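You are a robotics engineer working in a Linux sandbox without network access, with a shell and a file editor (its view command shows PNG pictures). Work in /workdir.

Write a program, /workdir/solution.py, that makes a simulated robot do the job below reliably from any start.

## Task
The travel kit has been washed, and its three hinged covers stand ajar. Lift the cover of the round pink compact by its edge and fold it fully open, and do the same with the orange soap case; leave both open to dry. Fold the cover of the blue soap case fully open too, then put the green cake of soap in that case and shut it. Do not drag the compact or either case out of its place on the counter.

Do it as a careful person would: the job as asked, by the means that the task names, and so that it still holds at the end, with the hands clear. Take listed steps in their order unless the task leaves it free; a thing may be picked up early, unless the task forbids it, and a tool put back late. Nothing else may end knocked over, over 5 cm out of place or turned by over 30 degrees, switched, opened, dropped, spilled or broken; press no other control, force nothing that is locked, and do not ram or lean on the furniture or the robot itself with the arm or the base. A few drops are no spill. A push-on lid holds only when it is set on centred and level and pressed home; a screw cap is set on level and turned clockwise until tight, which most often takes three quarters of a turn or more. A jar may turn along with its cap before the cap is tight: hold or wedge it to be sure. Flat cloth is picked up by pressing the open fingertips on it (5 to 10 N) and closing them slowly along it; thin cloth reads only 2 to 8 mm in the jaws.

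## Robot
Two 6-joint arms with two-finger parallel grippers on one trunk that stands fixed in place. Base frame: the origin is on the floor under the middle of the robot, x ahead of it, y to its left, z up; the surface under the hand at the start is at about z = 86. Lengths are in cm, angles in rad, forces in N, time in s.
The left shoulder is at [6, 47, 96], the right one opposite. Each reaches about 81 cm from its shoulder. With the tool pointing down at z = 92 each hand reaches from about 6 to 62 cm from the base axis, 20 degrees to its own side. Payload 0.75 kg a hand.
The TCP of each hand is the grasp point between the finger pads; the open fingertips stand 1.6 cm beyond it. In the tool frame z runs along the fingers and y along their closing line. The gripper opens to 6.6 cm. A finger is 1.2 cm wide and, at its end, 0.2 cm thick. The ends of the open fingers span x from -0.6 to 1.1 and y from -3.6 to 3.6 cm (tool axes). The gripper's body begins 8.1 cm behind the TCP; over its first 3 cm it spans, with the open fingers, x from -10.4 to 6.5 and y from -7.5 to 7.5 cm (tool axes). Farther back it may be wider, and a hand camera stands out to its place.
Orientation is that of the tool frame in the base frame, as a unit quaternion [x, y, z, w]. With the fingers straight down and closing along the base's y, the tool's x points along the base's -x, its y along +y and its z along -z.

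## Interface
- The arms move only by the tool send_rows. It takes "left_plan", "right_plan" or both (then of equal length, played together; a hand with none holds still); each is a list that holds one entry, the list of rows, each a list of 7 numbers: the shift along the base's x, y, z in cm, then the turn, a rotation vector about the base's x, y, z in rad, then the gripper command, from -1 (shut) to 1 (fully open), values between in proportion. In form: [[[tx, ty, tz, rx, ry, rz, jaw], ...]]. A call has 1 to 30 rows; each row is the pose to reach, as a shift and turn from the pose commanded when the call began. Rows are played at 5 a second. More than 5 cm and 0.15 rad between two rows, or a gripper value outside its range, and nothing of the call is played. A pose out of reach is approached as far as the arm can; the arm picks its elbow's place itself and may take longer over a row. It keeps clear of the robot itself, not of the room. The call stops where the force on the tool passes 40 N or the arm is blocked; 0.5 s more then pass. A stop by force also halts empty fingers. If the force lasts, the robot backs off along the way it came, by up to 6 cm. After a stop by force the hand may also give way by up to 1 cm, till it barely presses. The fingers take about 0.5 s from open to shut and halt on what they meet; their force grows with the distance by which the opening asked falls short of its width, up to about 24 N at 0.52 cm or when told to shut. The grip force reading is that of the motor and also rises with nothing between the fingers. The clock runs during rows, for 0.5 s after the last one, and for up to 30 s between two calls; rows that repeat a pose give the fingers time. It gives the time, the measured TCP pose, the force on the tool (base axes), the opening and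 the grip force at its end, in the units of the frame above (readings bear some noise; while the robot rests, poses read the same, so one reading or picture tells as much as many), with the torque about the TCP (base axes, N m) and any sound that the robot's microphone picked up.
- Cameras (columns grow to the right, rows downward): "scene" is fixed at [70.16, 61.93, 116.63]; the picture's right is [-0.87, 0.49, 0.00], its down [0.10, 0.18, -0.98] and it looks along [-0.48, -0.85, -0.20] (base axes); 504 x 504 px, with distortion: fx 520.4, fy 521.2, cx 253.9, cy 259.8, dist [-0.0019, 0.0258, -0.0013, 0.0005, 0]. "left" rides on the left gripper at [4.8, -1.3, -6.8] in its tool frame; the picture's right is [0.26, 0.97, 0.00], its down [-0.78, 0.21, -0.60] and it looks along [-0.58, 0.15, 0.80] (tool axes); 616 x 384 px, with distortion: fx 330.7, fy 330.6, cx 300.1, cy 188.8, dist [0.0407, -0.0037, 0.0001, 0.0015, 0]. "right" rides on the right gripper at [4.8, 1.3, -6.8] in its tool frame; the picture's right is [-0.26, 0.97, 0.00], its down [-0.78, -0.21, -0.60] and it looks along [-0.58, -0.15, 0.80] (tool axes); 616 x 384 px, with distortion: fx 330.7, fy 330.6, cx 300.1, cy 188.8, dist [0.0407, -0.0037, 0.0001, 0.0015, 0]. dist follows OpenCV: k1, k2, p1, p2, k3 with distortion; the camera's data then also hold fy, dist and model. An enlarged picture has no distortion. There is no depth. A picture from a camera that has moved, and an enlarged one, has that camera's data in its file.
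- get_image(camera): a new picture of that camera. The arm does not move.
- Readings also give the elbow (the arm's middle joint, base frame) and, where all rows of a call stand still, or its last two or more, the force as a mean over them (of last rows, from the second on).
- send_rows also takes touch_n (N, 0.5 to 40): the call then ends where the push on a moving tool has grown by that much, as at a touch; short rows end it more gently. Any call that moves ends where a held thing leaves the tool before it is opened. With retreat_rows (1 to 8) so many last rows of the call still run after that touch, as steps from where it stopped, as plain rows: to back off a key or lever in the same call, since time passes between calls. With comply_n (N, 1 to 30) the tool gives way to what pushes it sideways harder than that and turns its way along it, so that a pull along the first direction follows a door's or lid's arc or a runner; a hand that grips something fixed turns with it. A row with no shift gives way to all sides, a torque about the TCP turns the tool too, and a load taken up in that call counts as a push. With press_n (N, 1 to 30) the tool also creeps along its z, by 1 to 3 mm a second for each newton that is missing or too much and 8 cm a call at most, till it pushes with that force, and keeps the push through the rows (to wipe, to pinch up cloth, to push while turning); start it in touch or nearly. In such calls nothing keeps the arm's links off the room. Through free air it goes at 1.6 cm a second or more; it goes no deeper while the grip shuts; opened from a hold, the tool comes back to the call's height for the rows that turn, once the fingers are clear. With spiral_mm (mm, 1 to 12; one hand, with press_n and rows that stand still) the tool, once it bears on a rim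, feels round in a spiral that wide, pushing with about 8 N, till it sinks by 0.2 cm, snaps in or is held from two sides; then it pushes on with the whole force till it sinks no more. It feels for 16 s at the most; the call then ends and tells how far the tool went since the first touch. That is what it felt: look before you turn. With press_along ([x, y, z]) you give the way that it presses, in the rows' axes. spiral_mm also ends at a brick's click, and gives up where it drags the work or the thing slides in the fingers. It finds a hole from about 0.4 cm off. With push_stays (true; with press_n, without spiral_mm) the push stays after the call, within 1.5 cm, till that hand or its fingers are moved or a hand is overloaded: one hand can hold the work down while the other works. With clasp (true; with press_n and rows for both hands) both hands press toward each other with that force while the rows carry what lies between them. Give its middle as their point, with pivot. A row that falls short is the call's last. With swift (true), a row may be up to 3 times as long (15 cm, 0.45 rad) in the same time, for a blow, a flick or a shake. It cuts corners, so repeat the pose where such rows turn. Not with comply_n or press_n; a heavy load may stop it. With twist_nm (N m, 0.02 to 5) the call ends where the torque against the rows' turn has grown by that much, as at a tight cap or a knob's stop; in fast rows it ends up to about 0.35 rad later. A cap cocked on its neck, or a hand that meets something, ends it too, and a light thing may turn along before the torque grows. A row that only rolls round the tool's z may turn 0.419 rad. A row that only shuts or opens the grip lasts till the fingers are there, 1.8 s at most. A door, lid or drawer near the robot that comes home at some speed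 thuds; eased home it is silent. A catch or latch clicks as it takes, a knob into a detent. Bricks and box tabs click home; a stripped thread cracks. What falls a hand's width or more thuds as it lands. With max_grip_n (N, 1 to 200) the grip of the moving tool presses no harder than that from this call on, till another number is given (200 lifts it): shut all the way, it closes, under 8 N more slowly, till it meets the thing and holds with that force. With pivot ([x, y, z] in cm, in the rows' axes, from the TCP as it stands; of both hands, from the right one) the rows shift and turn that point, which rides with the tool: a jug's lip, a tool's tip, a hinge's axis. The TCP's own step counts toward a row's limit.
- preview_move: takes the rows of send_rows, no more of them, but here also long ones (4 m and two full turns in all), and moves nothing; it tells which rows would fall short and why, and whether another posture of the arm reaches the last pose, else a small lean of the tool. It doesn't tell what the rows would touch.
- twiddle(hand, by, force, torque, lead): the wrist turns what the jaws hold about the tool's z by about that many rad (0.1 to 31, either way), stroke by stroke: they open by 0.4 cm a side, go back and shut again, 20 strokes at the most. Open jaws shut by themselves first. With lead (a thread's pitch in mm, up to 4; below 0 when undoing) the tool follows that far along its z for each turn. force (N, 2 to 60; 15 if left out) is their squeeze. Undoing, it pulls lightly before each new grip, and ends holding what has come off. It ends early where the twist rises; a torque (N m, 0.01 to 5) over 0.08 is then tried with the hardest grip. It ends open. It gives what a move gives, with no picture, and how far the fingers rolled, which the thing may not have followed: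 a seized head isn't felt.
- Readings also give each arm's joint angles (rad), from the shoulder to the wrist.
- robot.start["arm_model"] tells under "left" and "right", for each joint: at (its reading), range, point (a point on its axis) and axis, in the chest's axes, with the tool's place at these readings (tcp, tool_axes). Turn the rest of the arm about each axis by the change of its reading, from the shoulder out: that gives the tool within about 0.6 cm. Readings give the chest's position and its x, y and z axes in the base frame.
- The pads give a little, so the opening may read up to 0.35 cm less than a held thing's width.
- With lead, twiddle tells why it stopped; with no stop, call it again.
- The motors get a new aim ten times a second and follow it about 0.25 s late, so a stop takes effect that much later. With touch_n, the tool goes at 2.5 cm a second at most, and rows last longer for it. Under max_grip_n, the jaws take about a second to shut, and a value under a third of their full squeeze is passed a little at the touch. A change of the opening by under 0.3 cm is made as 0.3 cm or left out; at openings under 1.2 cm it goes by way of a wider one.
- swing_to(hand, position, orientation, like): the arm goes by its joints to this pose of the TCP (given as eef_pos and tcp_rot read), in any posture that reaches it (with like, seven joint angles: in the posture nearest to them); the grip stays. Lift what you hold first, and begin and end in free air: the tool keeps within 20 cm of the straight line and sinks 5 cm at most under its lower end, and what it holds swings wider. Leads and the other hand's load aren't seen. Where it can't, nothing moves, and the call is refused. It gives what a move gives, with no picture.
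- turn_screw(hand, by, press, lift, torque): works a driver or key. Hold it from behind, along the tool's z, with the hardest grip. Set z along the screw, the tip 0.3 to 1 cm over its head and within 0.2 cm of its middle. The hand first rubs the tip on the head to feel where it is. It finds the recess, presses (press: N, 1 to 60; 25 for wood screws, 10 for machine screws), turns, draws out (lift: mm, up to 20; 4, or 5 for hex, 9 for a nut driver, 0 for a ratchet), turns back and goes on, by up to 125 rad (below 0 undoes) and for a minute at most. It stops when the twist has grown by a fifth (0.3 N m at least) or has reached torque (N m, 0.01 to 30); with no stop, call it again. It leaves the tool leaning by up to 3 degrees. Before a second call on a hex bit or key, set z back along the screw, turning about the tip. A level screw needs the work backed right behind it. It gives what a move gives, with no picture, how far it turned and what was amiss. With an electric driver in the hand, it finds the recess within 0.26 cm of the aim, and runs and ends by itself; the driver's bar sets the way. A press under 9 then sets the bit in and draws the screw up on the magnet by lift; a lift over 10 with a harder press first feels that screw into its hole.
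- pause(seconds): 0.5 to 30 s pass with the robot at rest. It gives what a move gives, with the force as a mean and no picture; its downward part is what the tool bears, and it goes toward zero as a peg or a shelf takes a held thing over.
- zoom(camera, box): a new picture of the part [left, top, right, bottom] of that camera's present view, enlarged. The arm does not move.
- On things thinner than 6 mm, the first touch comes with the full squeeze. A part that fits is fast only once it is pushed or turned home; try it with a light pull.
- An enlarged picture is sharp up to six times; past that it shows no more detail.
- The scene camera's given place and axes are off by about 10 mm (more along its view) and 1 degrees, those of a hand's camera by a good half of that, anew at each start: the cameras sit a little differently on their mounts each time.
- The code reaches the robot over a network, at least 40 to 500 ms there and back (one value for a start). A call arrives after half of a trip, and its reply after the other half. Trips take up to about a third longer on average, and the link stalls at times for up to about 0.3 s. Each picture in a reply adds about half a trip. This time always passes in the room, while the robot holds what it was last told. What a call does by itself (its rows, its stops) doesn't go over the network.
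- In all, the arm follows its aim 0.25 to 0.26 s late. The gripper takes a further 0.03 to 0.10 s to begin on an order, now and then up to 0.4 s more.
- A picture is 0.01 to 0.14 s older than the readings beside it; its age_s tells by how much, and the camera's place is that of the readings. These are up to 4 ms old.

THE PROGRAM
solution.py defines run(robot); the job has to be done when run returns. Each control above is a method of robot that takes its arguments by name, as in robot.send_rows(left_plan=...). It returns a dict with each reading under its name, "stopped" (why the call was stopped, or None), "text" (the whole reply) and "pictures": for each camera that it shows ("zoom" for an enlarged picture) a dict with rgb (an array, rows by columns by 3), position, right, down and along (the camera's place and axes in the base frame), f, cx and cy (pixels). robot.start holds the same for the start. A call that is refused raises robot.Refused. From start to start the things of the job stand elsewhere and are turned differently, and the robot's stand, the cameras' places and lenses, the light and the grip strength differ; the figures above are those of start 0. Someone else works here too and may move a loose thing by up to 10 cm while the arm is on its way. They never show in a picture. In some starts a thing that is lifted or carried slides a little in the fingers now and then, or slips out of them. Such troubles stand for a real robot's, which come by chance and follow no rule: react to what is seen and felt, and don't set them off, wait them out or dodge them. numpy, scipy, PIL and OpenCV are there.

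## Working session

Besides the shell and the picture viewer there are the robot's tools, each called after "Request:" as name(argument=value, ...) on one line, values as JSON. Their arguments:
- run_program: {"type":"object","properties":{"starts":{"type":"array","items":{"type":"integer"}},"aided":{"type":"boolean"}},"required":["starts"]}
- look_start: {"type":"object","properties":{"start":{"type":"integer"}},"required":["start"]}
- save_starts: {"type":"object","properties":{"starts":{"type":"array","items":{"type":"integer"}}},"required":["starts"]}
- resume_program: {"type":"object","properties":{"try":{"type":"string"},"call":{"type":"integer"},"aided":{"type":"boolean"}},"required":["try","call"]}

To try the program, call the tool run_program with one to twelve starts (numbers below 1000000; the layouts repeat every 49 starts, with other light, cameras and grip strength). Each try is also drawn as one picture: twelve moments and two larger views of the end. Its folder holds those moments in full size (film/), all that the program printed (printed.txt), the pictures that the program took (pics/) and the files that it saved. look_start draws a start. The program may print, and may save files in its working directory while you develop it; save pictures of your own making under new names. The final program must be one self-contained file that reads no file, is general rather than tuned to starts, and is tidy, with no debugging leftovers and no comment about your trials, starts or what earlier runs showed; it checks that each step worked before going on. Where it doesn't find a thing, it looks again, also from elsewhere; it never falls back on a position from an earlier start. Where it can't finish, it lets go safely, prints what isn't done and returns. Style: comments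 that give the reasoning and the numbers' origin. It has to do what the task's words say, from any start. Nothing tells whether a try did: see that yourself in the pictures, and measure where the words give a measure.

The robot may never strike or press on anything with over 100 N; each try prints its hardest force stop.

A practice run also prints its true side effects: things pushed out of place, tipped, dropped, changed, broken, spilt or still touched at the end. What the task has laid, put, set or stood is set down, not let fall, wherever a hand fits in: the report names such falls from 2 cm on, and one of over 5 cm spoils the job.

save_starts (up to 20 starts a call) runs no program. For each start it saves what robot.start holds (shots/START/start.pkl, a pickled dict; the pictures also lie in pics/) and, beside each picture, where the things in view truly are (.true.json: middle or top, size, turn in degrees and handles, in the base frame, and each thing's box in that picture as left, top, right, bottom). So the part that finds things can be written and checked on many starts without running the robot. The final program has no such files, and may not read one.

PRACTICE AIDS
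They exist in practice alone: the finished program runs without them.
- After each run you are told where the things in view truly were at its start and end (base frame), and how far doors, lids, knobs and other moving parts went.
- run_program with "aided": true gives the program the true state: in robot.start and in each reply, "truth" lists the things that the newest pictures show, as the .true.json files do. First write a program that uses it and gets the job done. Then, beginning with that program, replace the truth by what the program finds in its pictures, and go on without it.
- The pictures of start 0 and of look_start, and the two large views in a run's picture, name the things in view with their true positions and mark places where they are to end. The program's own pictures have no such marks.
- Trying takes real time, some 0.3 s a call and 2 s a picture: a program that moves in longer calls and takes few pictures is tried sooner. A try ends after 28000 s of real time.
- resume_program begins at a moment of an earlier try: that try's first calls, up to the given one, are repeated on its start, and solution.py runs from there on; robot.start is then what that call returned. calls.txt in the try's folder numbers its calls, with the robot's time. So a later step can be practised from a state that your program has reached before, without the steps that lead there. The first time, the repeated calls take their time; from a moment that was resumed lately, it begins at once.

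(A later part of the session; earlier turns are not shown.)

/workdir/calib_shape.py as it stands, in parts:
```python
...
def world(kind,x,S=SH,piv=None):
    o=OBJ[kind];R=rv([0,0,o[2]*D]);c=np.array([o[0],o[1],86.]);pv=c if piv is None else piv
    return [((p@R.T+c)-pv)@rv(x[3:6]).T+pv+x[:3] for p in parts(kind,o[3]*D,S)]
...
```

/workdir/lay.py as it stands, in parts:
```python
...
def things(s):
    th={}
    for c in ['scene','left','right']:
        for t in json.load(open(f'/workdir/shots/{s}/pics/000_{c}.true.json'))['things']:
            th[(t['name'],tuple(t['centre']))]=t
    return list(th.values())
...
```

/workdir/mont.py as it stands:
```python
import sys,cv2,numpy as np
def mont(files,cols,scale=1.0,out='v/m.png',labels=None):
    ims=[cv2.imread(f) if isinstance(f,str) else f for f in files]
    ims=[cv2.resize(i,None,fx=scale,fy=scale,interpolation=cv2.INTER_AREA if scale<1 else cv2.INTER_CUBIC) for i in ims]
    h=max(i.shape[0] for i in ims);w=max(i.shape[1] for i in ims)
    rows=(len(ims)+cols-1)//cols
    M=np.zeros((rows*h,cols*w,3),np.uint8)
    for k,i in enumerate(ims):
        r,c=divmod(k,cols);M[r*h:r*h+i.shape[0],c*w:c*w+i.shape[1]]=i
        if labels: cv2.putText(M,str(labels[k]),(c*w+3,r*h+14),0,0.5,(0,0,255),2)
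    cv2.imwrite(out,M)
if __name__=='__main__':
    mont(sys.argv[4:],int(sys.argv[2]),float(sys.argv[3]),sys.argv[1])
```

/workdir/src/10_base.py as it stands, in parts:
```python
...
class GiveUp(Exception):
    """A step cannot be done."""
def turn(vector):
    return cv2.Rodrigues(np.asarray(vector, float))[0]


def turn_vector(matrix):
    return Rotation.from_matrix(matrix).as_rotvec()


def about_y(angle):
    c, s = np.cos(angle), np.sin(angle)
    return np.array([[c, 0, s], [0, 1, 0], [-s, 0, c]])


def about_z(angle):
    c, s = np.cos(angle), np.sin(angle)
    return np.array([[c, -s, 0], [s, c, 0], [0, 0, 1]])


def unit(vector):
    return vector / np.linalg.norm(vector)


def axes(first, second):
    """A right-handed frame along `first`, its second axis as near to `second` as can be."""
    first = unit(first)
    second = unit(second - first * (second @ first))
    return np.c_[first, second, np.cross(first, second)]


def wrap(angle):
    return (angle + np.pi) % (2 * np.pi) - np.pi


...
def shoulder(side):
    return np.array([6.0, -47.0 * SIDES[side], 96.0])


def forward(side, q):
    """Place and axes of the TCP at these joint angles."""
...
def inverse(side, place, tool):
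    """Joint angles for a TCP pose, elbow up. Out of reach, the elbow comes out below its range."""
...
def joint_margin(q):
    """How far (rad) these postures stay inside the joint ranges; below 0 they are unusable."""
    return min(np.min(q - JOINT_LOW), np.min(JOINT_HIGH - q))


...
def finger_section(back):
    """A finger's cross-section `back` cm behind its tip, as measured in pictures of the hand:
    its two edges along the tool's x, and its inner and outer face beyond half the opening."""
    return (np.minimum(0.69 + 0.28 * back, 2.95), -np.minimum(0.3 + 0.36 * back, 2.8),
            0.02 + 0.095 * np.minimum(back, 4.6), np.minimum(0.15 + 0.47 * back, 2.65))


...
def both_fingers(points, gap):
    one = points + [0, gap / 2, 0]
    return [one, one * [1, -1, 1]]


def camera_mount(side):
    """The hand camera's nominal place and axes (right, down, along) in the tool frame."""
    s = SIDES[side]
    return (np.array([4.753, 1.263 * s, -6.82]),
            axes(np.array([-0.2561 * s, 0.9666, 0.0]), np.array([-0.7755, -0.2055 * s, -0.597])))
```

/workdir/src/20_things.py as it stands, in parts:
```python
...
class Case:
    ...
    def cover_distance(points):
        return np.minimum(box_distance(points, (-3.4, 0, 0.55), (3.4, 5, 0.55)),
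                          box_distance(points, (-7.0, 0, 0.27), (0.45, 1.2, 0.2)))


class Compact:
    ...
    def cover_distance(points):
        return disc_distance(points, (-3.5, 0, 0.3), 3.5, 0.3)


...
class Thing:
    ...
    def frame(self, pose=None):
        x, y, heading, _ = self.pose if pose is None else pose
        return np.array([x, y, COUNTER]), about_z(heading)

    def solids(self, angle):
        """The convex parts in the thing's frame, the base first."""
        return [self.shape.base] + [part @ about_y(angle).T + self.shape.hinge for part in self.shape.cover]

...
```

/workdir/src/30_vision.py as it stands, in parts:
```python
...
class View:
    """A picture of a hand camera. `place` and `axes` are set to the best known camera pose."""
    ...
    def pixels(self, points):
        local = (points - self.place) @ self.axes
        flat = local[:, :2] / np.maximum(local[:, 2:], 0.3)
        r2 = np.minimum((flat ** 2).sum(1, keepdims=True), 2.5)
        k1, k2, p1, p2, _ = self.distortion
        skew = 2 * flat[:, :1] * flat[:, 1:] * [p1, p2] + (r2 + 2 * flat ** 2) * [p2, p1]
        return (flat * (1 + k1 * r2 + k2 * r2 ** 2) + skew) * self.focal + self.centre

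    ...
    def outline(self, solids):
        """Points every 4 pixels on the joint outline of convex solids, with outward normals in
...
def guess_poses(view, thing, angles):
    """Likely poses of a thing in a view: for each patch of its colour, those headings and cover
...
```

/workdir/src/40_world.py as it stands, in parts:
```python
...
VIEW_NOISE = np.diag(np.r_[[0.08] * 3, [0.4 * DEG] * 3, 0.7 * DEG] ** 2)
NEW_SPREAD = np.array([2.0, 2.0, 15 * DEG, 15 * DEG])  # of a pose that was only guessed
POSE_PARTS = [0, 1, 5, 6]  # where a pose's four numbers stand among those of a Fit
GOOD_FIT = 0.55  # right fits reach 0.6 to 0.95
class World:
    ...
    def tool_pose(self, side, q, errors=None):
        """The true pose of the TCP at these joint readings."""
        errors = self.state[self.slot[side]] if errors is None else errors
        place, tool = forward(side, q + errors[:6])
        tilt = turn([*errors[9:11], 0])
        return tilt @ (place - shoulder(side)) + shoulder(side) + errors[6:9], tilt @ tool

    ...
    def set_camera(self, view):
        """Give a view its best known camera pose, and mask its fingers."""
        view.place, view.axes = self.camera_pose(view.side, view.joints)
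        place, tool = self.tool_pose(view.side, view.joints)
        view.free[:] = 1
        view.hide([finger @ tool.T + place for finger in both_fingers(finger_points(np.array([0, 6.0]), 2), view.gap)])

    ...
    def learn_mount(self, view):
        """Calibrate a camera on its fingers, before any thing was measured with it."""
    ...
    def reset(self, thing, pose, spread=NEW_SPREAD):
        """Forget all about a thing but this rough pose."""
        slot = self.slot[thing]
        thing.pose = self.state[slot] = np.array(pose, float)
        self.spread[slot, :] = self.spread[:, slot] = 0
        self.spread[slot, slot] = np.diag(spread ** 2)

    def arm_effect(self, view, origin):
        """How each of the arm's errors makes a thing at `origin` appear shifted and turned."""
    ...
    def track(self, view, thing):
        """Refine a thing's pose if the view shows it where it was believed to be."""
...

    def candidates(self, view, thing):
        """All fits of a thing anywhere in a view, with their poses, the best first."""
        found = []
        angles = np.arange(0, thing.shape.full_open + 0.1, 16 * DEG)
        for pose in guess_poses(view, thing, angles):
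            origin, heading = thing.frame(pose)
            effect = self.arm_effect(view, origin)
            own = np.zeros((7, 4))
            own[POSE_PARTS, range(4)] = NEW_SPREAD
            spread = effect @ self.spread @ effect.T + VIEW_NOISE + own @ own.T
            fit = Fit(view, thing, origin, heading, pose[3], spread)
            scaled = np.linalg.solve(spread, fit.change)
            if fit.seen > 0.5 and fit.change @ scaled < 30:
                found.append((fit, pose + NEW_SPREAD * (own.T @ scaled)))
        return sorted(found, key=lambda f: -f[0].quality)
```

```bash
cd /workdir && python3 - <<'EOF'
import re
s=open('src/40_world.py').read()
s+='''
    def find(self, views, thing):
        """Search views for a thing. Each candidate is tried in all of them, since one view alone
        can mistake which way a cover faces, or take clutter of a like colour for the thing."""
        for view in views:
            self.set_camera(view)
        found = sorted((c for view in views for c in self.candidates(view, thing)), key=lambda c: -c[0].quality)
        tried = []
        for fit, pose in found:
            if fit.quality < GOOD_FIT or len(tried) == 8:
                break
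            if any(np.all(np.abs(np.r_[pose[:2] - other[:2], wrap(pose[2:] - other[2:])]) < NEW_SPREAD)
                   for _, other in tried):
                continue
            fits = [self.fit_free(view, thing, pose, NEW_SPREAD / 2)[0] for view in views]
            tried.append((sum(f.seen ** 2 * (f.quality - 0.5) for f in fits if f.seen > 0.5), pose))
        if not tried or max(score for score, _ in tried) <= 0:
            return False
        self.reset(thing, max(tried, key=lambda t: t[0])[1])
        tracked = False
        for view in views:
            self.set_camera(view)
            tracked |= self.track(view, thing) is not None
        return tracked
'''
a=s.index('    def candidates');b=s.index('    def find')
s=s[:a]+'''    def fit_free(self, view, thing, pose, spread):
        """Fit a thing near a supposed pose without learning from it. Gives the fit and the pose."""
        origin, heading = thing.frame(pose)
        effect = self.arm_effect(view, origin)
        own = np.zeros((7, 4))
        own[POSE_PARTS, range(4)] = spread
        whole = effect @ self.spread @ effect.T + VIEW_NOISE + own @ own.T
        fit = Fit(view, thing, origin, heading, pose[3], whole)
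        scaled = np.linalg.solve(whole, fit.change)
        if fit.change @ scaled > 30:
            fit.quality = 0.0
        return fit, pose + spread * (own.T @ scaled)

    def candidates(self, view, thing):
        """Fits of a thing anywhere in a view, with their poses."""
        angles = np.arange(0, thing.shape.full_open + 0.1, 16 * DEG)
        found = [self.fit_free(view, thing, pose, NEW_SPREAD) for pose in guess_poses(view, thing, angles)]
        return [(fit, pose) for fit, pose in found if fit.seen > 0.5]

'''+s[b:]
open('src/40_world.py','w').write(s)
EOF
cat > src/50_arm.py <<'EOF'


# ---------------------------------------------------------------- moving an arm

TRAVEL_HEIGHT = COUNTER + 18  # the hand travels above the tallest clutter, a jug of 14.5 cm


class Blocked(Exception):
    """A move was stopped before its end."""


def hand_points(gap):
    return np.vstack([*both_fingers(FINGER, gap), HAND_BODY])


def joint_lag(q):
    """Where friction and weight leave each joint (rad off its command) after it has moved
    backward (first row) and forward (second row). The shoulder's share grows with the reach."""
    reach = UPPER_ARM * np.sin(q[1] + CRANK) + FOREARM * np.sin(q[1] + q[2])
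    return np.array([[0.17, 0.055 * reach, 0.8, 0.25, 0.25, 0.2], [-0.19, 0.3, -0.2, -0.25, -0.25, -0.2]]) * DEG


class Arm:
    """Moves one arm along paths of joint readings, commanding ahead by each joint's lag."""

    def __init__(self, robot, world, side):
        self.robot, self.world, self.side = robot, world, side
        self.read(robot.start)
        self.opening = FULL_GAP  # as commanded
        self.command = self.aim = self.q
        self.forwards = np.zeros(6, int)  # the way that each joint last moved
        self.extra_lag = np.zeros((2, 6))
        self.in_step = False  # whether self.command is what the robot holds

    def read(self, reply):
        self.reply = reply
        self.q = np.delete(reply[self.side + "_joint angles"], 2)  # the third reading is a dummy
        self.gap = reply[self.side + "_finger_gap"]

    def pose(self):
        return self.world.tool_pose(self.side, self.q)

    def joints(self, place, tool):
        return self.world.joints(self.side, place, tool)

    def lowest(self, q):
        place, tool = self.world.tool_pose(self.side, q)
        return place[2] + np.min(hand_points(self.opening) @ tool[2])

    def send(self, steps, **options):
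        """Play (joint command, opening) rows. The robot takes them relative to its last command."""
        place, tool = forward(self.side, self.command)
        rows = []
        for q, opening in steps:
            to_place, to_tool = forward(self.side, q)
            rows.append([*(to_place - place), *turn_vector(to_tool @ tool.T), 2 * opening / FULL_GAP - 1])
        self.read(self.robot.send_rows(**{self.side + "_plan": [np.array(rows).tolist()]}, **options))
        self.command, self.opening = steps[-1]
        if self.reply["stopped"]:
            self.command = self.aim = self.q
            self.in_step = False
            raise Blocked(self.reply["stopped"])

    def rows_between(self, q0, q1, pace):
        """Rows needed at `pace` cm a row; a row may turn the tool by 0.15 rad at most."""
        place0, tool0 = forward(self.side, q0)
        place1, tool1 = forward(self.side, q0 + (q1 - q0) / 100)
        return max(1, int(np.ceil(100 * max(np.linalg.norm(place1 - place0) / pace,
                                            np.linalg.norm(turn_vector(tool1 @ tool0.T)) / 0.11))))

    def follow(self, path, openings=None, pace=3.0, hold=1, touching=False, **options):
        """Go through these postures, the fingers through these openings."""
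        steps, command, opening = [], self.command, self.opening
        for goal, goal_opening in zip(path, [self.opening] * len(path) if openings is None else openings):
            start, start_opening = self.aim, opening
            count = max(self.rows_between(start, goal, pace), self.rows_between(goal, start, pace))
            for share in np.arange(1, count + 1) / count:
                aim = start + share * (goal - start)
                self.forwards = np.where(np.abs(goal - start) > 0.03 * DEG, goal > start, self.forwards).astype(int)
                target = aim - (joint_lag(aim) + self.extra_lag)[self.forwards, range(6)]
                opening = start_opening + share * (goal_opening - start_opening)
                parts = self.rows_between(command, target, 4.5)
                steps += [(command + (target - command) * (k + 1) / parts, opening) for k in range(parts)]
                command = target
            self.aim = goal
        steps += steps[-1:] * hold
        for first in range(0, len(steps), 18):  # 18 rows turn the tool by well under half a turn
            self.send(steps[first:first + 18], **options)
        if not touching:
            missed = self.q - self.aim
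            self.extra_lag[self.forwards, range(6)] += 0.6 * np.clip(missed, -0.6 * DEG, 0.6 * DEG)

    def line(self, place, tool, pace=1.5, **options):
        """Move the TCP straight to a pose."""
        start, start_tool = self.world.tool_pose(self.side, self.aim)
        swing = turn_vector(tool @ start_tool.T)
        count = int(max(np.linalg.norm(place - start) / 1.5, np.linalg.norm(swing) / 0.1)) + 1
        path = [self.joints(start + share * (place - start), turn(share * swing) @ start_tool)
                for share in np.arange(1, count + 1) / count]
        if joint_margin(np.array(path)) < -0.1:
            raise Blocked("a straight move leaves the arm's reach")
        self.follow(path, pace=pace, **options)

    def settle(self, tolerance=0.12):
        """Correct what is left between the aim and the readings."""
        goal = self.aim
        for _ in range(3):
            if np.linalg.norm(forward(self.side, self.q)[0] - forward(self.side, goal)[0]) < tolerance:
                break
            self.aim = np.where(np.abs(goal - self.q) > 0.07 * DEG, self.q, goal)
            self.follow([goal])

    def set_opening(self, opening, **options):
        self.send([(self.command, opening)] * 3, **options)

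    def raised(self, q, height):
        """The posture with the shoulder swung up till the whole hand is above this height."""
        q = q.copy()
        while self.lowest(q) < height and q[1] > -1.2:
            q[1] -= 0.02
        return q

    def travel(self, goal):
        """Go to a posture by a way that passes over everything on the counter."""
        if not self.in_step:
            # Only a swing gives the robot an absolute command; a short one upward is harmless.
            q = np.clip(self.raised(self.q - [0, 0.05, 0, 0, 0, 0], TRAVEL_HEIGHT), JOINT_LOW, JOINT_HIGH)
            place, tool = forward(self.side, q)
            self.read(self.robot.swing_to(hand=self.side, position=place.tolist(), like=np.insert(q, 2, 0).tolist(),
                                          orientation=Rotation.from_matrix(tool).as_quat().tolist()))
            self.command, self.aim, self.in_step = q, self.q, not self.reply["stopped"]
        for extra in range(0, 30, 2):
            ends = [self.raised(q, TRAVEL_HEIGHT + extra) for q in (self.aim, goal)]
            way = list(np.linspace(*ends, 12))
            if min(self.lowest(q) for q in way) >= TRAVEL_HEIGHT:
                break
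        self.follow([ends[0], *np.linspace(*ends, 4)[1:], goal], hold=2)

    def look(self):
        picture = self.robot.get_image(camera=self.side)["pictures"][self.side]
        view = View(picture, self.side, FULL_GAP if self.opening == FULL_GAP else self.gap)
        self.world.set_camera(view)
        return view

    def viewpoint(self, target, distance, tool):
        """The TCP's place for seeing `target` between the open fingers, with the tool held so."""
        offset, mount = camera_mount(self.side)
        return target - tool @ (offset + distance * unit(mount @ [0, -0.08, 1]))

    def look_down_on(self, target, distance, swing=0.0):
        """Take a picture of a spot from above, from the shoulder's side turned by `swing`."""
        heading = np.arctan2(*(target - shoulder(self.side))[1::-1]) + swing
        for lean in np.array([-8, 0, 8, 16, 24, 32]) * DEG:
            tool = about_z(heading) @ about_y(np.pi - lean)
            q = self.joints(self.viewpoint(target, distance, tool), tool)
            if joint_margin(q) > 0 and self.lowest(q) > COUNTER + 11:
                self.travel(q)
                return self.look()
        return None

    def park(self):
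        """Stand high in front of the own shoulder, out of the other arm's way."""
        self.travel(inverse(self.side, shoulder(self.side) + [22, 0, 19], about_y(np.pi)))
EOF
cat > src/60_open.py <<'EOF'


# ---------------------------------------------------------------- opening a cover
# The hinges are stiffer than the bases are heavy: a cover that is simply lifted tips its base.
# So one hand does both jobs. The shut fingers go in from the side; the lower one holds the base
# down by its rim, and the upper one lifts the cover by its edge as they spread. The hand rolls
# so that neither finger slides on what it touches, for a sliding finger would drag the base.

# Strokes: how far from the hinge the base is held and the cover is lifted, how far behind their
# tips the two fingers touch, and the greatest cover angle to go to. A case takes two strokes: its
# slit is only wide enough near the front, and from there the fingers cannot spread all the way.
STROKES = {Case: [(5.9, 5.55, 0.85, 2.0, 68 * DEG), (5.3, 4.3, 1.4, 3.4, np.pi)],
           Compact: [(4.7, 4.0, 0.0, 2.5, np.pi)]}
OVERSHOOT = 4 * DEG  # past the hinge's stop: the errors at the fingers amount to about that


def spread_stroke(shape, stroke, flank, upper, toward):
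    """Poses (place, tool axes, opening, cover angle) of a stroke in the thing's frame. `flank` is
    the side (+-y) that it works on, `upper` the finger (+-y) that lifts, and the hand stays as
    near as it can to the direction `toward` from the fingertips."""
    held, lifted, lower_back, upper_back, most = stroke
    if shape is Case:
        rim, edge_y = np.array([3.4 - held, flank * 4.8, 3.2]), flank * 5.0
    else:
        rim = np.array([3.5 - held, flank * np.sqrt(2.9 ** 2 - (3.5 - held) ** 2), 1.0])
        edge_y = flank * np.sqrt(3.5 ** 2 - (3.5 - lifted) ** 2)

    def edge(angle):
        return shape.hinge + about_y(angle) @ [-lifted, edge_y, 0]

    def contact(back, finger, opening):  # each finger touches with its outer edge nearest the hinge
        section = finger_section(back)
        return np.array([section[0 if upper * flank > 0 else 1], finger * (opening / 2 + section[3]), TIP - back])

    def span(opening):
        return contact(upper_back, upper, opening) - contact(lower_back, -upper, opening)

    angles, openings = np.arange(10, 160, 3) * DEG, np.linspace(0, FULL_GAP, 12)
    reached = np.interp([np.linalg.norm(span(o)) for o in openings], [np.linalg.norm(edge(a) - rim) for a in angles], angles)
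    last = np.interp(min(most, shape.full_open + OVERSHOOT), reached, openings)
    poses = []
    # The gripper cannot step by under 0.3 cm, nor stop between shut and 1.2 cm.
    for opening in np.r_[0, np.linspace(1.3, last, int((last - 1.3) / 0.4) + 1)]:
        angle = np.interp(opening, openings, reached)
        tool = axes(edge(angle) - rim, toward) @ axes(span(opening), -UP).T
        poses.append((rim - tool @ contact(lower_back, -upper, opening), tool, opening, angle))
    return poses


def free_room(world, place, tool, opening, but=()):
    """The hand's least distance from the things (but those named), and its body's from the counter."""
    points = hand_points(opening) @ tool.T + place
    others = [t.distance(points).min() for t in world.things if t.pose is not None and t not in but]
    return min(others + [points[-len(HAND_BODY):, 2].min() - COUNTER])


def shortfall(value, wanted):
    return max(0.0, 1 - value / wanted) ** 2


def plan_opening(world, arms, thing):
    """The arm and stroke that open a cover further with the most room to spare."""
    origin, heading = thing.frame()
    strokes = STROKES[thing.shape]
    stroke = next(s for s in strokes if s[4] > thing.pose[3] + 15 * DEG)
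    plans = []
    for flank in (1, -1):
        for upper in (1, -1):
            for bearing in np.arange(50, 125, 6) * DEG:
                toward = np.array([-np.cos(bearing), flank * np.sin(bearing), 0.8])
                local = spread_stroke(thing.shape, stroke, flank, upper, toward)
                poses = [(origin + heading @ place, heading @ tool, opening, angle) for place, tool, opening, angle in local]
                for arm in arms:
                    postures = np.array([arm.joints(place, tool) for place, tool, _, _ in poses])
                    margin = joint_margin(postures)
                    if margin < 0 or np.abs(np.diff(postures, axis=0)).max() > 0.8:
                        continue
                    room = min(free_room(world, *pose[:3], but=[thing]) for pose in poses[::3] + poses[1:3] + poses[-1:])
                    place, tool = poses[0][:2]
                    slit = thing.shape.cover_distance(
                        (np.vstack(both_fingers(FINGER, 0)) @ local[0][1].T + local[0][0] - thing.shape.hinge) @ about_y(thing.pose[3])).min()
                    if room > 0.7 and slit > 0.1:
                        cost = 2 * shortfall(room, 3.0) + shortfall(margin, 0.25) + shortfall(slit, 0.6) + 0.1 * (bearing - 1.3) ** 2
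                        plans.append((cost, arm, local, (flank, upper, bearing / DEG, room, slit, margin)))
    if not plans:
        raise GiveUp(f"no hand can get at the cover of {thing.name}")
    return min(plans, key=lambda p: p[0])[1:]
EOF
cat > src/70_job.py <<'EOF'


class Job:
    def __init__(self, robot):
        self.robot, self.world = robot, World()
        self.arms = [Arm(robot, self.world, side) for side in SIDES]

    def survey(self):
        """Calibrate the cameras and find all four things from six pictures of the counter."""
        views = []
        for arm in self.arms:
            arm.park()
        for arm in self.arms:
            near = -SIDES[arm.side]
            own = [arm.look_down_on(np.array([43, near * y, COUNTER]), 44) for y in (18, 1, -16)]
            any(self.world.learn_mount(view) for view in own)
            views += own
            arm.park()
        for thing in self.world.things:
            print(thing.name, self.world.find(views, thing))

    def measure(self, arm, thing, tool):
        """Measure a thing from close by, the tool held as it will be for the work."""
        target = thing.frame()[0] + 3 * UP
        for distance in (20, 23, 26, 30, 34):
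            place = arm.viewpoint(target, distance, tool)
            q = arm.joints(place, tool)
            if joint_margin(q) > 0 and free_room(self.world, place, tool, FULL_GAP) > 3:
                break
        arm.travel(q)
        view = arm.look()
        return self.world.track(view, thing) or self.world.find([view], thing)

    def spread(self, arm, thing, stroke):
        origin, heading = thing.frame()
        poses = [(origin + heading @ place, heading @ tool, opening) for place, tool, opening, _ in stroke]
        place, tool, _ = poses[0]
        arm.set_opening(0)
        arm.line(place - 4.5 * tool[:, 2] + 0.2 * UP, tool, pace=2.5)
        arm.line(place - 2.0 * tool[:, 2] + 0.2 * UP, tool)
        arm.settle()
        arm.line(place + 0.2 * UP, tool, pace=0.7)
        arm.line(place - 0.25 * UP, tool, touching=True)
        for place, tool, opening in poses[1:]:
            arm.follow([arm.joints(place - 0.25 * UP, tool)], [opening], touching=True)
        arm.follow([arm.joints(place, tool)], [opening - 0.8], touching=True)
        arm.line(place - 6 * tool[:, 2], tool)
        arm.set_opening(FULL_GAP)
        self.world.reset(thing, [*thing.pose[:3], min(stroke[-1][3], thing.shape.full_open)], NEW_SPREAD / 2)

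    def open_cover(self, thing):
        for _ in range(4):
            arm, stroke, info = plan_opening(self.world, self.arms, thing)
            print('plan', arm.side, np.round(info, 2))
            ok = self.measure(arm, thing, thing.frame()[1] @ stroke[0][1])
            self.spread(arm, thing, stroke)
            ok = self.measure(arm, thing, thing.frame()[1] @ stroke[0][1])
            if thing.pose[3] > thing.shape.full_open - 4 * DEG:
                break
        arm.park()
EOF
cat > dev.py <<'EOF'


# ======== development hooks
import pickle as _pk, time as _time
np.set_printoptions(precision=2, suppress=True, linewidth=200)
_LOG = []; _VIEWS = []; _T = {}; _N = [0]; _VERB = [False]; _JOB = []
def _truth_of(th):
    if th.pose is None or not _T.get('t'): return None
    nb = {Case: 'soap case', Compact: 'powder compact', Soap: 'cake of soap'}[th.shape]
    nl = {Case: 'soap case lid', Compact: 'compact lid', Soap: None}[th.shape]
    bs = [t for t in _T['t'] if t['name'] == nb]
    if not bs: return None
    b = min(bs, key=lambda t: np.hypot(*(np.array(t['centre'][:2]) - th.pose[:2])))
    ls = [t for t in _T['t'] if t['name'] == nl]
    a = min(ls, key=lambda t: np.linalg.norm(np.array(t['pivot']) - b['centre']))['now'] if ls else 0
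    return [*b['centre'], b['yaw'], b['tilt'], a]
class _Robot:
    def __init__(s, r): s.r = r; s.start = r.start; s.Refused = r.Refused; _T['t'] = r.start.get('truth')
    def __getattr__(s, n):
        def call(**k):
            r = getattr(s.r, n)(**k); _N[0] += 1
            if r.get('truth'): _T['t'] = r['truth']
            if n == 'get_image': _T['pic'] = r['pictures'][k['camera']]
            if r.get('stopped'): print('  #%d STOP' % _N[0], r['stopped'])
            snd = [l for l in r['text'].split('\n') if 'sound' in l.lower() or 'heard' in l.lower()]
            if snd: print('  #%d' % _N[0], snd)
            return r
        return call
_follow = Arm.follow
def _f(s, path, *a, **k):
    try: _follow(s, path, *a, **k)
    finally:
        _LOG.append((_N[0], s.side, s.aim.copy(), s.command.copy(), s.q.copy(), s.forwards.copy(), k.get('touching', False), s.extra_lag.copy()))
        if _VERB[0]:
            e = forward(s.side, s.q)[0] - forward(s.side, s.aim)[0]
            print('  #%d err' % _N[0], e, 'gap %.2f/%.2f' % (s.gap, s.opening), 'F', np.round(s.reply[s.side + '_wrist_force']), 'g%.0f' % s.reply[s.side + '_gripper_force'], [_truth_of(t) for t in _VERB[0]])
Arm.follow = _f
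_look = Arm.look
def _l(s):
    v = _look(s); v.n = _N[0]; _VIEWS.append(dict(n=_N[0], side=s.side, gap=v.gap, pic={**_T['pic'], 'rgb': None}, truth=_T['t'], state=s.world.state.copy(), poses=[t.pose for t in s.world.things])); v.rgb = _T['pic']['rgb']; v.k = len(_VIEWS) - 1
    return v
Arm.look = _l
_track = World.track
def _t(s, view, th):
    before = th.pose.copy(); f = _track(s, view, th)
    if view.k >= 6:
        print(' #%d view %d' % (view.n, view.k), th.name[4:], 'q %.2f seen %.2f' % (f.quality, f.seen) if f else 'LOST', 'est', np.r_[th.pose[:2], th.pose[2:] / DEG - [90, 0]], 'chg', f.change[:3] if f else '', 'true', _truth_of(th))
        im = np.ascontiguousarray(view.rgb[..., ::-1]); o, h = th.frame()
        for u in view.pixels(view.outline([x @ h.T + o for x in th.solids(th.pose[3])])[0]):
            if abs(u).max() < 2000: cv2.circle(im, tuple(np.round(u).astype(int)), 1, (0, 255, 255), -1)
        cv2.imwrite('ov%02d_%s.jpg' % (view.k, th.name.split()[1]), im)
    return f
World.track = _t
def _save():
    _pk.dump((_LOG, _VIEWS), open('log.pkl', 'wb'))
EOF
cat > exp.py <<'EOF'
def run(robot):
    try:
        J = Job(_Robot(robot)); J.survey()
        for t in J.world.things: print(t.name, None if t.pose is None else np.r_[t.pose[:2], t.pose[2:]/DEG-[90,0]], _truth_of(t))
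        for t in (J.world.compact, J.world.orange):
            _VERB[0] = [t]
            J.open_cover(t)
    finally: _save()
EOF
cat > build.sh <<'EOF'
#!/bin/bash
# ./build.sh exp : core + hooks + exp.py ; ./build.sh dev : core + hooks ; ./build.sh : final
cd /workdir
case "$1" in
exp) cat src/*.py dev.py exp.py > solution.py;;
dev) cat src/*.py dev.py devrun.py > solution.py;;
*) cat src/*.py > solution.py;;
esac
python3 -m py_compile solution.py && rm -rf __pycache__
EOF
chmod +x build.sh; ./build.sh exp
cat > tplan.py <<'EOF'
import pickle,sys,time,glob
exec(''.join(open(f).read() for f in sorted(glob.glob('src/*.py'))))
np.set_printoptions(precision=2,suppress=True,linewidth=200)
L=pickle.load(open('layouts.pkl','rb'))
class R: start=pickle.load(open('shots/0/start.pkl','rb'))
for s in map(int,sys.argv[1:]):
    J=Job(R);W=J.world;o=L[s]
    for k,a in(('compact',50),('orange',29.8),('blue',29.8),('soap',0)): W.reset(getattr(W,k),[*o[k][:2],(o[k][2]+90)*DEG,a*DEG])
    for th in W.things[:3]:
        while th.pose[3]<th.shape.full_open:
            t=time.time()
            try: arm,st,info=plan_opening(W,J.arms,th)
            except GiveUp as e: print(s,e);break
            print(s,th.name,arm.side,np.round(info,2),len(st),np.array([st[0][3],st[-1][3]])/DEG,'%.1fs'%(time.time()-t));th.pose[3]=min(st[-1][3],th.shape.full_open)
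EOF
python3 tplan.py 0 48 43
```

```text
0 the pink compact right [-1.   -1.   56.    4.17  0.37  0.24] 13 [ 36.21 129.  ] 0.3s
0 the orange case left [-1.    1.   50.    2.63  0.42  0.16] 10 [19.2 68. ] 0.3s
0 the orange case left [ 1.   -1.   74.    3.25  1.31  0.25] 13 [ 37.62 134.  ] 0.4s
0 the blue case right [ 1.   -1.   56.    1.33  0.44  0.45] 10 [19.2 68. ] 0.3s
0 no hand can get at the cover of the blue case
48 the pink compact right [-1.   -1.   68.    3.29  0.42  0.45] 13 [ 36.21 129.  ] 0.3s
48 the orange case left [-1.    1.   50.    2.63  0.42  0.61] 10 [19.2 68. ] 0.3s
48 the orange case left [ 1.   -1.   74.    3.25  1.31  0.6 ] 13 [ 37.62 134.  ] 0.3s
48 no hand can get at the cover of the blue case
43 the pink compact right [-1.   -1.   68.    3.29  0.42  0.34] 13 [ 36.21 129.  ] 0.4s
43 the orange case right [-1.   -1.   50.    2.7   0.43  0.22] 10 [19.03 68.  ] 0.4s
43 the orange case left [ 1.   -1.   74.    3.25  1.31  0.48] 13 [ 37.62 134.  ] 0.4s
43 no hand can get at the cover of the blue case
```

Request:
run_program(starts=[0], aided=true)

```text
start 0: the program crashed; ended at 109 s after 53 calls; force stops 0; side effects: none; picture: runs/010_start0/film.png
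truly, at the start (base frame, cm): compact lid middle [47.8, -25.0, 90.0], turned to 50.0 degrees (shut 0.0, open 125.0); soap case lid middle [57.1, -5.5, 91.5], turned to 29.8 degrees (shut 0.0, open 130.0); soap case lid middle [37.0, 8.0, 91.5], turned to 29.8 degrees (shut 0.0, open 130.0); cake of soap middle [37.7, -12.3, 87.3], turned 107.0 degrees; soap case middle [56.8, -6.1, 87.6], turned -30.0 degrees; soap case middle [36.3, 8.0, 87.6], turned -90.0 degrees; powder compact middle [46.3, -25.0, 86.5], turned -90.0 degrees; press stud middle [56.6, 16.5, 86.7], turned -96.0 degrees; press stud middle [56.5, 19.2, 86.7], turned -100.0 degrees; press stud middle [56.8, 21.8, 86.7], turned -88.0 degrees; press stud middle [59.1, 16.6, 86.7], turned -91.0 degrees; stud tray middle [58.9, 18.0, 86.7], turned -90.0 degrees; press stud middle [59.1, 19.4, 86.7], turned -100.0 degrees; press stud middle [59.2, 21.9, 86.7], turned -99.0 degrees; tailor chalk middle [54.9, 30.9, 86.3], turned 20.0 degrees; measuring jug middle [56.2, -50.0, 93.2], turned -60.0 degrees
truly, at the end (base frame, cm): compact lid middle [51.8, -23.9, 89.8], turned to 125.0 degrees (shut 0.0, open 125.0); soap case lid middle [57.1, -5.5, 91.5], turned to 29.8 degrees (shut 0.0, open 130.0); soap case lid middle [37.0, 8.0, 91.5], turned to 29.8 degrees (shut 0.0, open 130.0); cake of soap middle [37.7, -12.3, 87.3], turned 107.0 degrees; soap case middle [56.8, -6.1, 87.6], turned -30.0 degrees; soap case middle [36.3, 8.0, 87.6], turned -90.0 degrees; press stud middle [56.6, 16.5, 86.7], turned -96.0 degrees; press stud middle [56.5, 19.2, 86.7], turned -100.0 degrees; press stud middle [59.1, 16.6, 86.7], turned -91.0 degrees; press stud middle [56.8, 21.8, 86.7], turned -88.0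 degrees; stud tray middle [58.9, 18.0, 86.7], turned -90.0 degrees; press stud middle [59.1, 19.4, 86.7], turned -100.0 degrees; powder compact middle [46.2, -25.1, 86.5], turned -78.0 degrees; press stud middle [59.2, 21.9, 86.7], turned -99.0 degrees; measuring jug middle [58.0, -52.8, 93.2], turned -60.0 degrees; tailor chalk middle [54.9, 30.9, 86.3], turned 20.0 degrees
truly, parts that move: compact lid turns from 0 (shut) to 125 (open) degrees: 50 at the start, 50 to 125 on the way, 125 at the end; soap case lid turns from 0 (shut) to 130 (open) degrees: 29.8 at the start, 29.8 to 29.8 on the way, 29.8 at the end; soap case lid turns from 0 (shut) to 130 (open) degrees: 29.8 at the start, 29.8 to 29.8 on the way, 29.8 at the end; platform top drawer slides from 0 (shut) to 346 (open) mm: 0 at the start, 0 to 0 on the way, 0 at the end; platform third drawer slides from 0 (shut) to 346 (open) mm: 0 at the start, 0 to 0 on the way, 0 at the end
 -4.] g0 [[45.9, -25.0, 86.5, -82.0, 0, 67.4]]
  #36 err [ 0.09 -0.18  0.17] gap 3.01/3.01 F [-16.  -1.   4.] g0 [[45.8, -25.1, 86.5, -80.0, 0, 72.2]]
  #37 err [ 0.11 -0.19  0.16] gap 3.39/3.44 F [-14.  -2.   2.] g0 [[45.9, -25.1, 86.5, -80.0, 0, 77.7]]
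  #38 err [ 0.14 -0.09  0.26] gap 3.88/3.87 F [-15.  -1.   1.] g0 [[45.9, -25.0, 86.5, -80.0, 0, 85.5]]
  #39 err [ 0.11 -0.04  0.17] gap 4.27/4.29 F [-16.  -2.   3.] g0 [[45.9, -25.0, 86.5, -80.0, 0, 92.2]]
  #40 err [ 0.09 -0.05  0.23] gap 4.69/4.72 F [-16.  -1.   2.] g0 [[45.9, -25.0, 86.5, -80.0, 0, 99.9]]
  #41 err [ 0.13 -0.04  0.2 ] gap 5.18/5.15 F [-17.  -1.   2.] g0 [[45.9, -25.0, 86.5, -80.0, 0, 113.9]]
  #42 err [ 0.1  -0.05  0.19] gap 5.56/5.58 F [-16.  -1.   2.] g0 [[45.9, -25.0, 86.5, -80.0, 1, 125.0]]
  #43 err [0.09 0.06 0.47] gap 5.92/6.01 F [-16.  -2.   4.] g0 [[46.1, -24.9, 86.8, -81.0, 6, 125.0]]
  #44 err [ 0.09 -0.09  0.16] gap 5.18/5.21 F [ 4.  2. -8.] g0 [[46.2, -25.1, 86.5, -78.0, 0, 125.0]]
  #45 err [0.04 0.14 0.02] gap 5.18/5.21 F [ -3.   2. -10.] g0 [[46.2, -25.1, 86.5, -78.0, 0, 125.0]]
  #47 err [-0.14 -0.06 -0.47] gap 6.58/6.60 F [-5. -2.  2.] g0 [[46.2, -25.1, 86.5, -78.0, 0, 125.0]]
 #48 view 7 pink compact q 0.85 seen 0.97 est [ 46.35 -25.54 281.97 121.43] chg [-0.2  -0.15  0.22] true [46.2, -25.1, 86.5, -78.0, 0, 125.0]
  #49 err [-0.21 -0.04  0.49] gap 6.58/6.60 F [  1.  -1. -10.] g0 [[46.2, -25.1, 86.5, -78.0, 0, 125.0]]
plan left [-1.    1.   50.    2.63  0.4   0.14]
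  #51 err [-0.14 -0.15 -0.15] gap 6.61/6.60 F [-5. 22. -2.] g0 [[36.3, 8.0, 87.6, -90.0, 0, 29.8]]
 #52 view 8 orange case q 0.69 seen 1.00 est [ 36.57   7.8  -90.16  28.96] chg [ 0.32  0.36 -0.07] true [36.3, 8.0, 87.6, -90.0, 0, 29.8]
Traceback (most recent call last):
  File "solution.py", line 1006, in run
    J.open_cover(t)
    ~~~~~~~~~~~~^^^
  File "solution.py", line 940, in open_cover
    self.spread(arm, thing, stroke)
    ~~~~~~~~~~~^^^^^^^^^^^^^^^^^^^^
  File "solution.py", line 923, in spread
    arm.line(place - 4.5 * tool[:, 2] + 0.2 * UP, tool, pace=2.5)
    ~~~~~~~~^^^^^^^^^^^^^^^^^^^^^^^^^^^^^^^^^^^^^^^^^^^^^^^^^^^^^
  File "solution.py", line 735, in line
    raise Blocked("a straight move leaves the arm's reach")
<run_path>.Blocked: a straight move leaves the arm's reach
```

```bash
cd /workdir && cut -c1-170 runs/010_start0/printed.txt | head -40; ls runs/010_start0; python3 mont.py v/m.png 3 0.8 runs/010_start0/pics/*.png
```

```text
numpy/_core/fromnumeric.py:3860: RuntimeWarning: Mean of empty slice.
  return _methods._mean(a, axis=axis, dtype=dtype,
numpy/_core/_methods.py:144: RuntimeWarning: invalid value encountered in s
  ret = ret.dtype.type(ret / rcount)
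the pink compact True
the orange case True
the blue case True
the soap True
the pink compact [ 46.55 -25.68 270.44  49.26] [46.3, -25.0, 86.5, -90.0, 0, 50.0]
the orange case [ 36.44   7.49 -90.12  29.5 ] [56.8, -6.1, 87.6, -30.0, 0, 29.8]
the blue case [ 57.07  -6.7  -30.09  30.69] [56.8, -6.1, 87.6, -30.0, 0, 29.8]
the soap [ 37.81 -12.79 -71.81   0.  ] [37.7, -12.3, 87.3, 107.0, 0, 0]
plan right [-1.    1.   56.    3.11  0.34  0.5 ]
  #22 err [-0.16  0.16 -0.23] gap 6.61/6.60 F [-2.  1.  5.] g0 [[46.3, -25.0, 86.5, -90.0, 0, 50.0]]
 #23 view 6 pink compact q 0.84 seen 1.00 est [ 46.55 -25.39 270.09  49.05] chg [-0.57  0.45 -0.1 ] true [46.3, -25.0, 86.5, -90.0, 0, 50.0]
  #25 err [0.47 0.56 2.09] gap 0.00/0.00 F [-0.  6. 25.] g17 [[46.3, -25.0, 86.5, -90.0, 0, 50.0]]
  #26 err [-0.15 -0.08 -0.35] gap 0.00/0.00 F [ 2. -1.  5.] g16 [[46.3, -25.0, 86.5, -90.0, 0, 50.0]]
  #27 err [ 0.2  -0.05  0.12] gap 0.00/0.00 F [-2. -1. -9.] g16 [[46.3, -25.0, 86.5, -90.0, 0, 50.0]]
  #28 err [-0.15  0.06 -0.  ] gap 0.00/0.00 F [18.  3. -4.] g16 [[46.3, -25.0, 86.5, -90.0, 0, 50.0]]
  #29 err [ 0.13 -0.38 -0.13] gap 0.00/0.00 F [-15.  -0.   0.] g16 [[46.3, -25.0, 86.5, -90.0, 0, 50.0]]
  #30 err [-0.07  0.06 -0.1 ] gap 0.00/0.00 F [ 1. -1.  5.] g17 [[46.3, -25.0, 86.5, -90.0, 0, 50.0]]
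  #31 err [0.12 0.08 0.19] gap 0.00/0.00 F [ 5. -0.  8.] g16 [[46.3, -25.0, 86.5, -90.0, 0, 50.0]]
  #32 err [0.25 0.05 0.27] gap 1.29/1.30 F [15.  3. -2.] g0 [[46.1, -24.9, 86.5, -83.0, 0, 61.5]]
  #33 err [0.15 0.01 0.24] gap 1.65/1.73 F [14.  2. -3.] g0 [[46.0, -25.0, 86.5, -83.0, 0, 61.5]]
  #34 err [ 0.11 -0.08  0.23] gap 2.13/2.16 F [14.  3. -4.] g0 [[45.9, -25.0, 86.5, -83.0, 0, 64.2]]
  #35 err [ 0.08 -0.1   0.24] gap 2.52/2.58 F [12.  3. -4.] g0 [[45.9, -25.0, 86.5, -82.0, 0, 67.4]]
  #36 err [ 0.09 -0.18  0.17] gap 3.01/3.01 F [-16.  -1.   4.] g0 [[45.8, -25.1, 86.5, -80.0, 0, 72.2]]
  #37 err [ 0.11 -0.19  0.16] gap 3.39/3.44 F [-14.  -2.   2.] g0 [[45.9, -25.1, 86.5, -80.0, 0, 77.7]]
  #38 err [ 0.14 -0.09  0.26] gap 3.88/3.87 F [-15.  -1.   1.] g0 [[45.9, -25.0, 86.5, -80.0, 0, 85.5]]
  #39 err [ 0.11 -0.04  0.17] gap 4.27/4.29 F [-16.  -2.   3.] g0 [[45.9, -25.0, 86.5, -80.0, 0, 92.2]]
  #40 err [ 0.09 -0.05  0.23] gap 4.69/4.72 F [-16.  -1.   2.] g0 [[45.9, -25.0, 86.5, -80.0, 0, 99.9]]
  #41 err [ 0.13 -0.04  0.2 ] gap 5.18/5.15 F [-17.  -1.   2.] g0 [[45.9, -25.0, 86.5, -80.0, 0, 113.9]]
  #42 err [ 0.1  -0.05  0.19] gap 5.56/5.58 F [-16.  -1.   2.] g0 [[45.9, -25.0, 86.5, -80.0, 1, 125.0]]
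  #43 err [0.09 0.06 0.47] gap 5.92/6.01 F [-16.  -2.   4.] g0 [[46.1, -24.9, 86.8, -81.0, 6, 125.0]]
  #44 err [ 0.09 -0.09  0.16] gap 5.18/5.21 F [ 4.  2. -8.] g0 [[46.2, -25.1, 86.5, -78.0, 0, 125.0]]
  #45 err [0.04 0.14 0.02] gap 5.18/5.21 F [ -3.   2. -10.] g0 [[46.2, -25.1, 86.5, -78.0, 0, 125.0]]
  #47 err [-0.14 -0.06 -0.47] gap 6.58/6.60 F [-5. -2.  2.] g0 [[46.2, -25.1, 86.5, -78.0, 0, 125.0]]
 #48 view 7 pink compact q 0.85 seen 0.97 est [ 46.35 -25.54 281.97 121.43] chg [-0.2  -0.15  0.22] true [46.2, -25.1, 86.5, -78.0, 0, 125.0]
  #49 err [-0.21 -0.04  0.49] gap 6.58/6.60 F [  1.  -1. -10.] g0 [[46.2, -25.1, 86.5, -78.0, 0, 125.0]]
plan left [-1.    1.   50.    2.63  0.4   0.14]
calls.txt
film
film.png
log.pkl
ov06_pink.jpg
ov07_pink.jpg
ov08_orange.jpg
pics
printed.txt
solution.py
```

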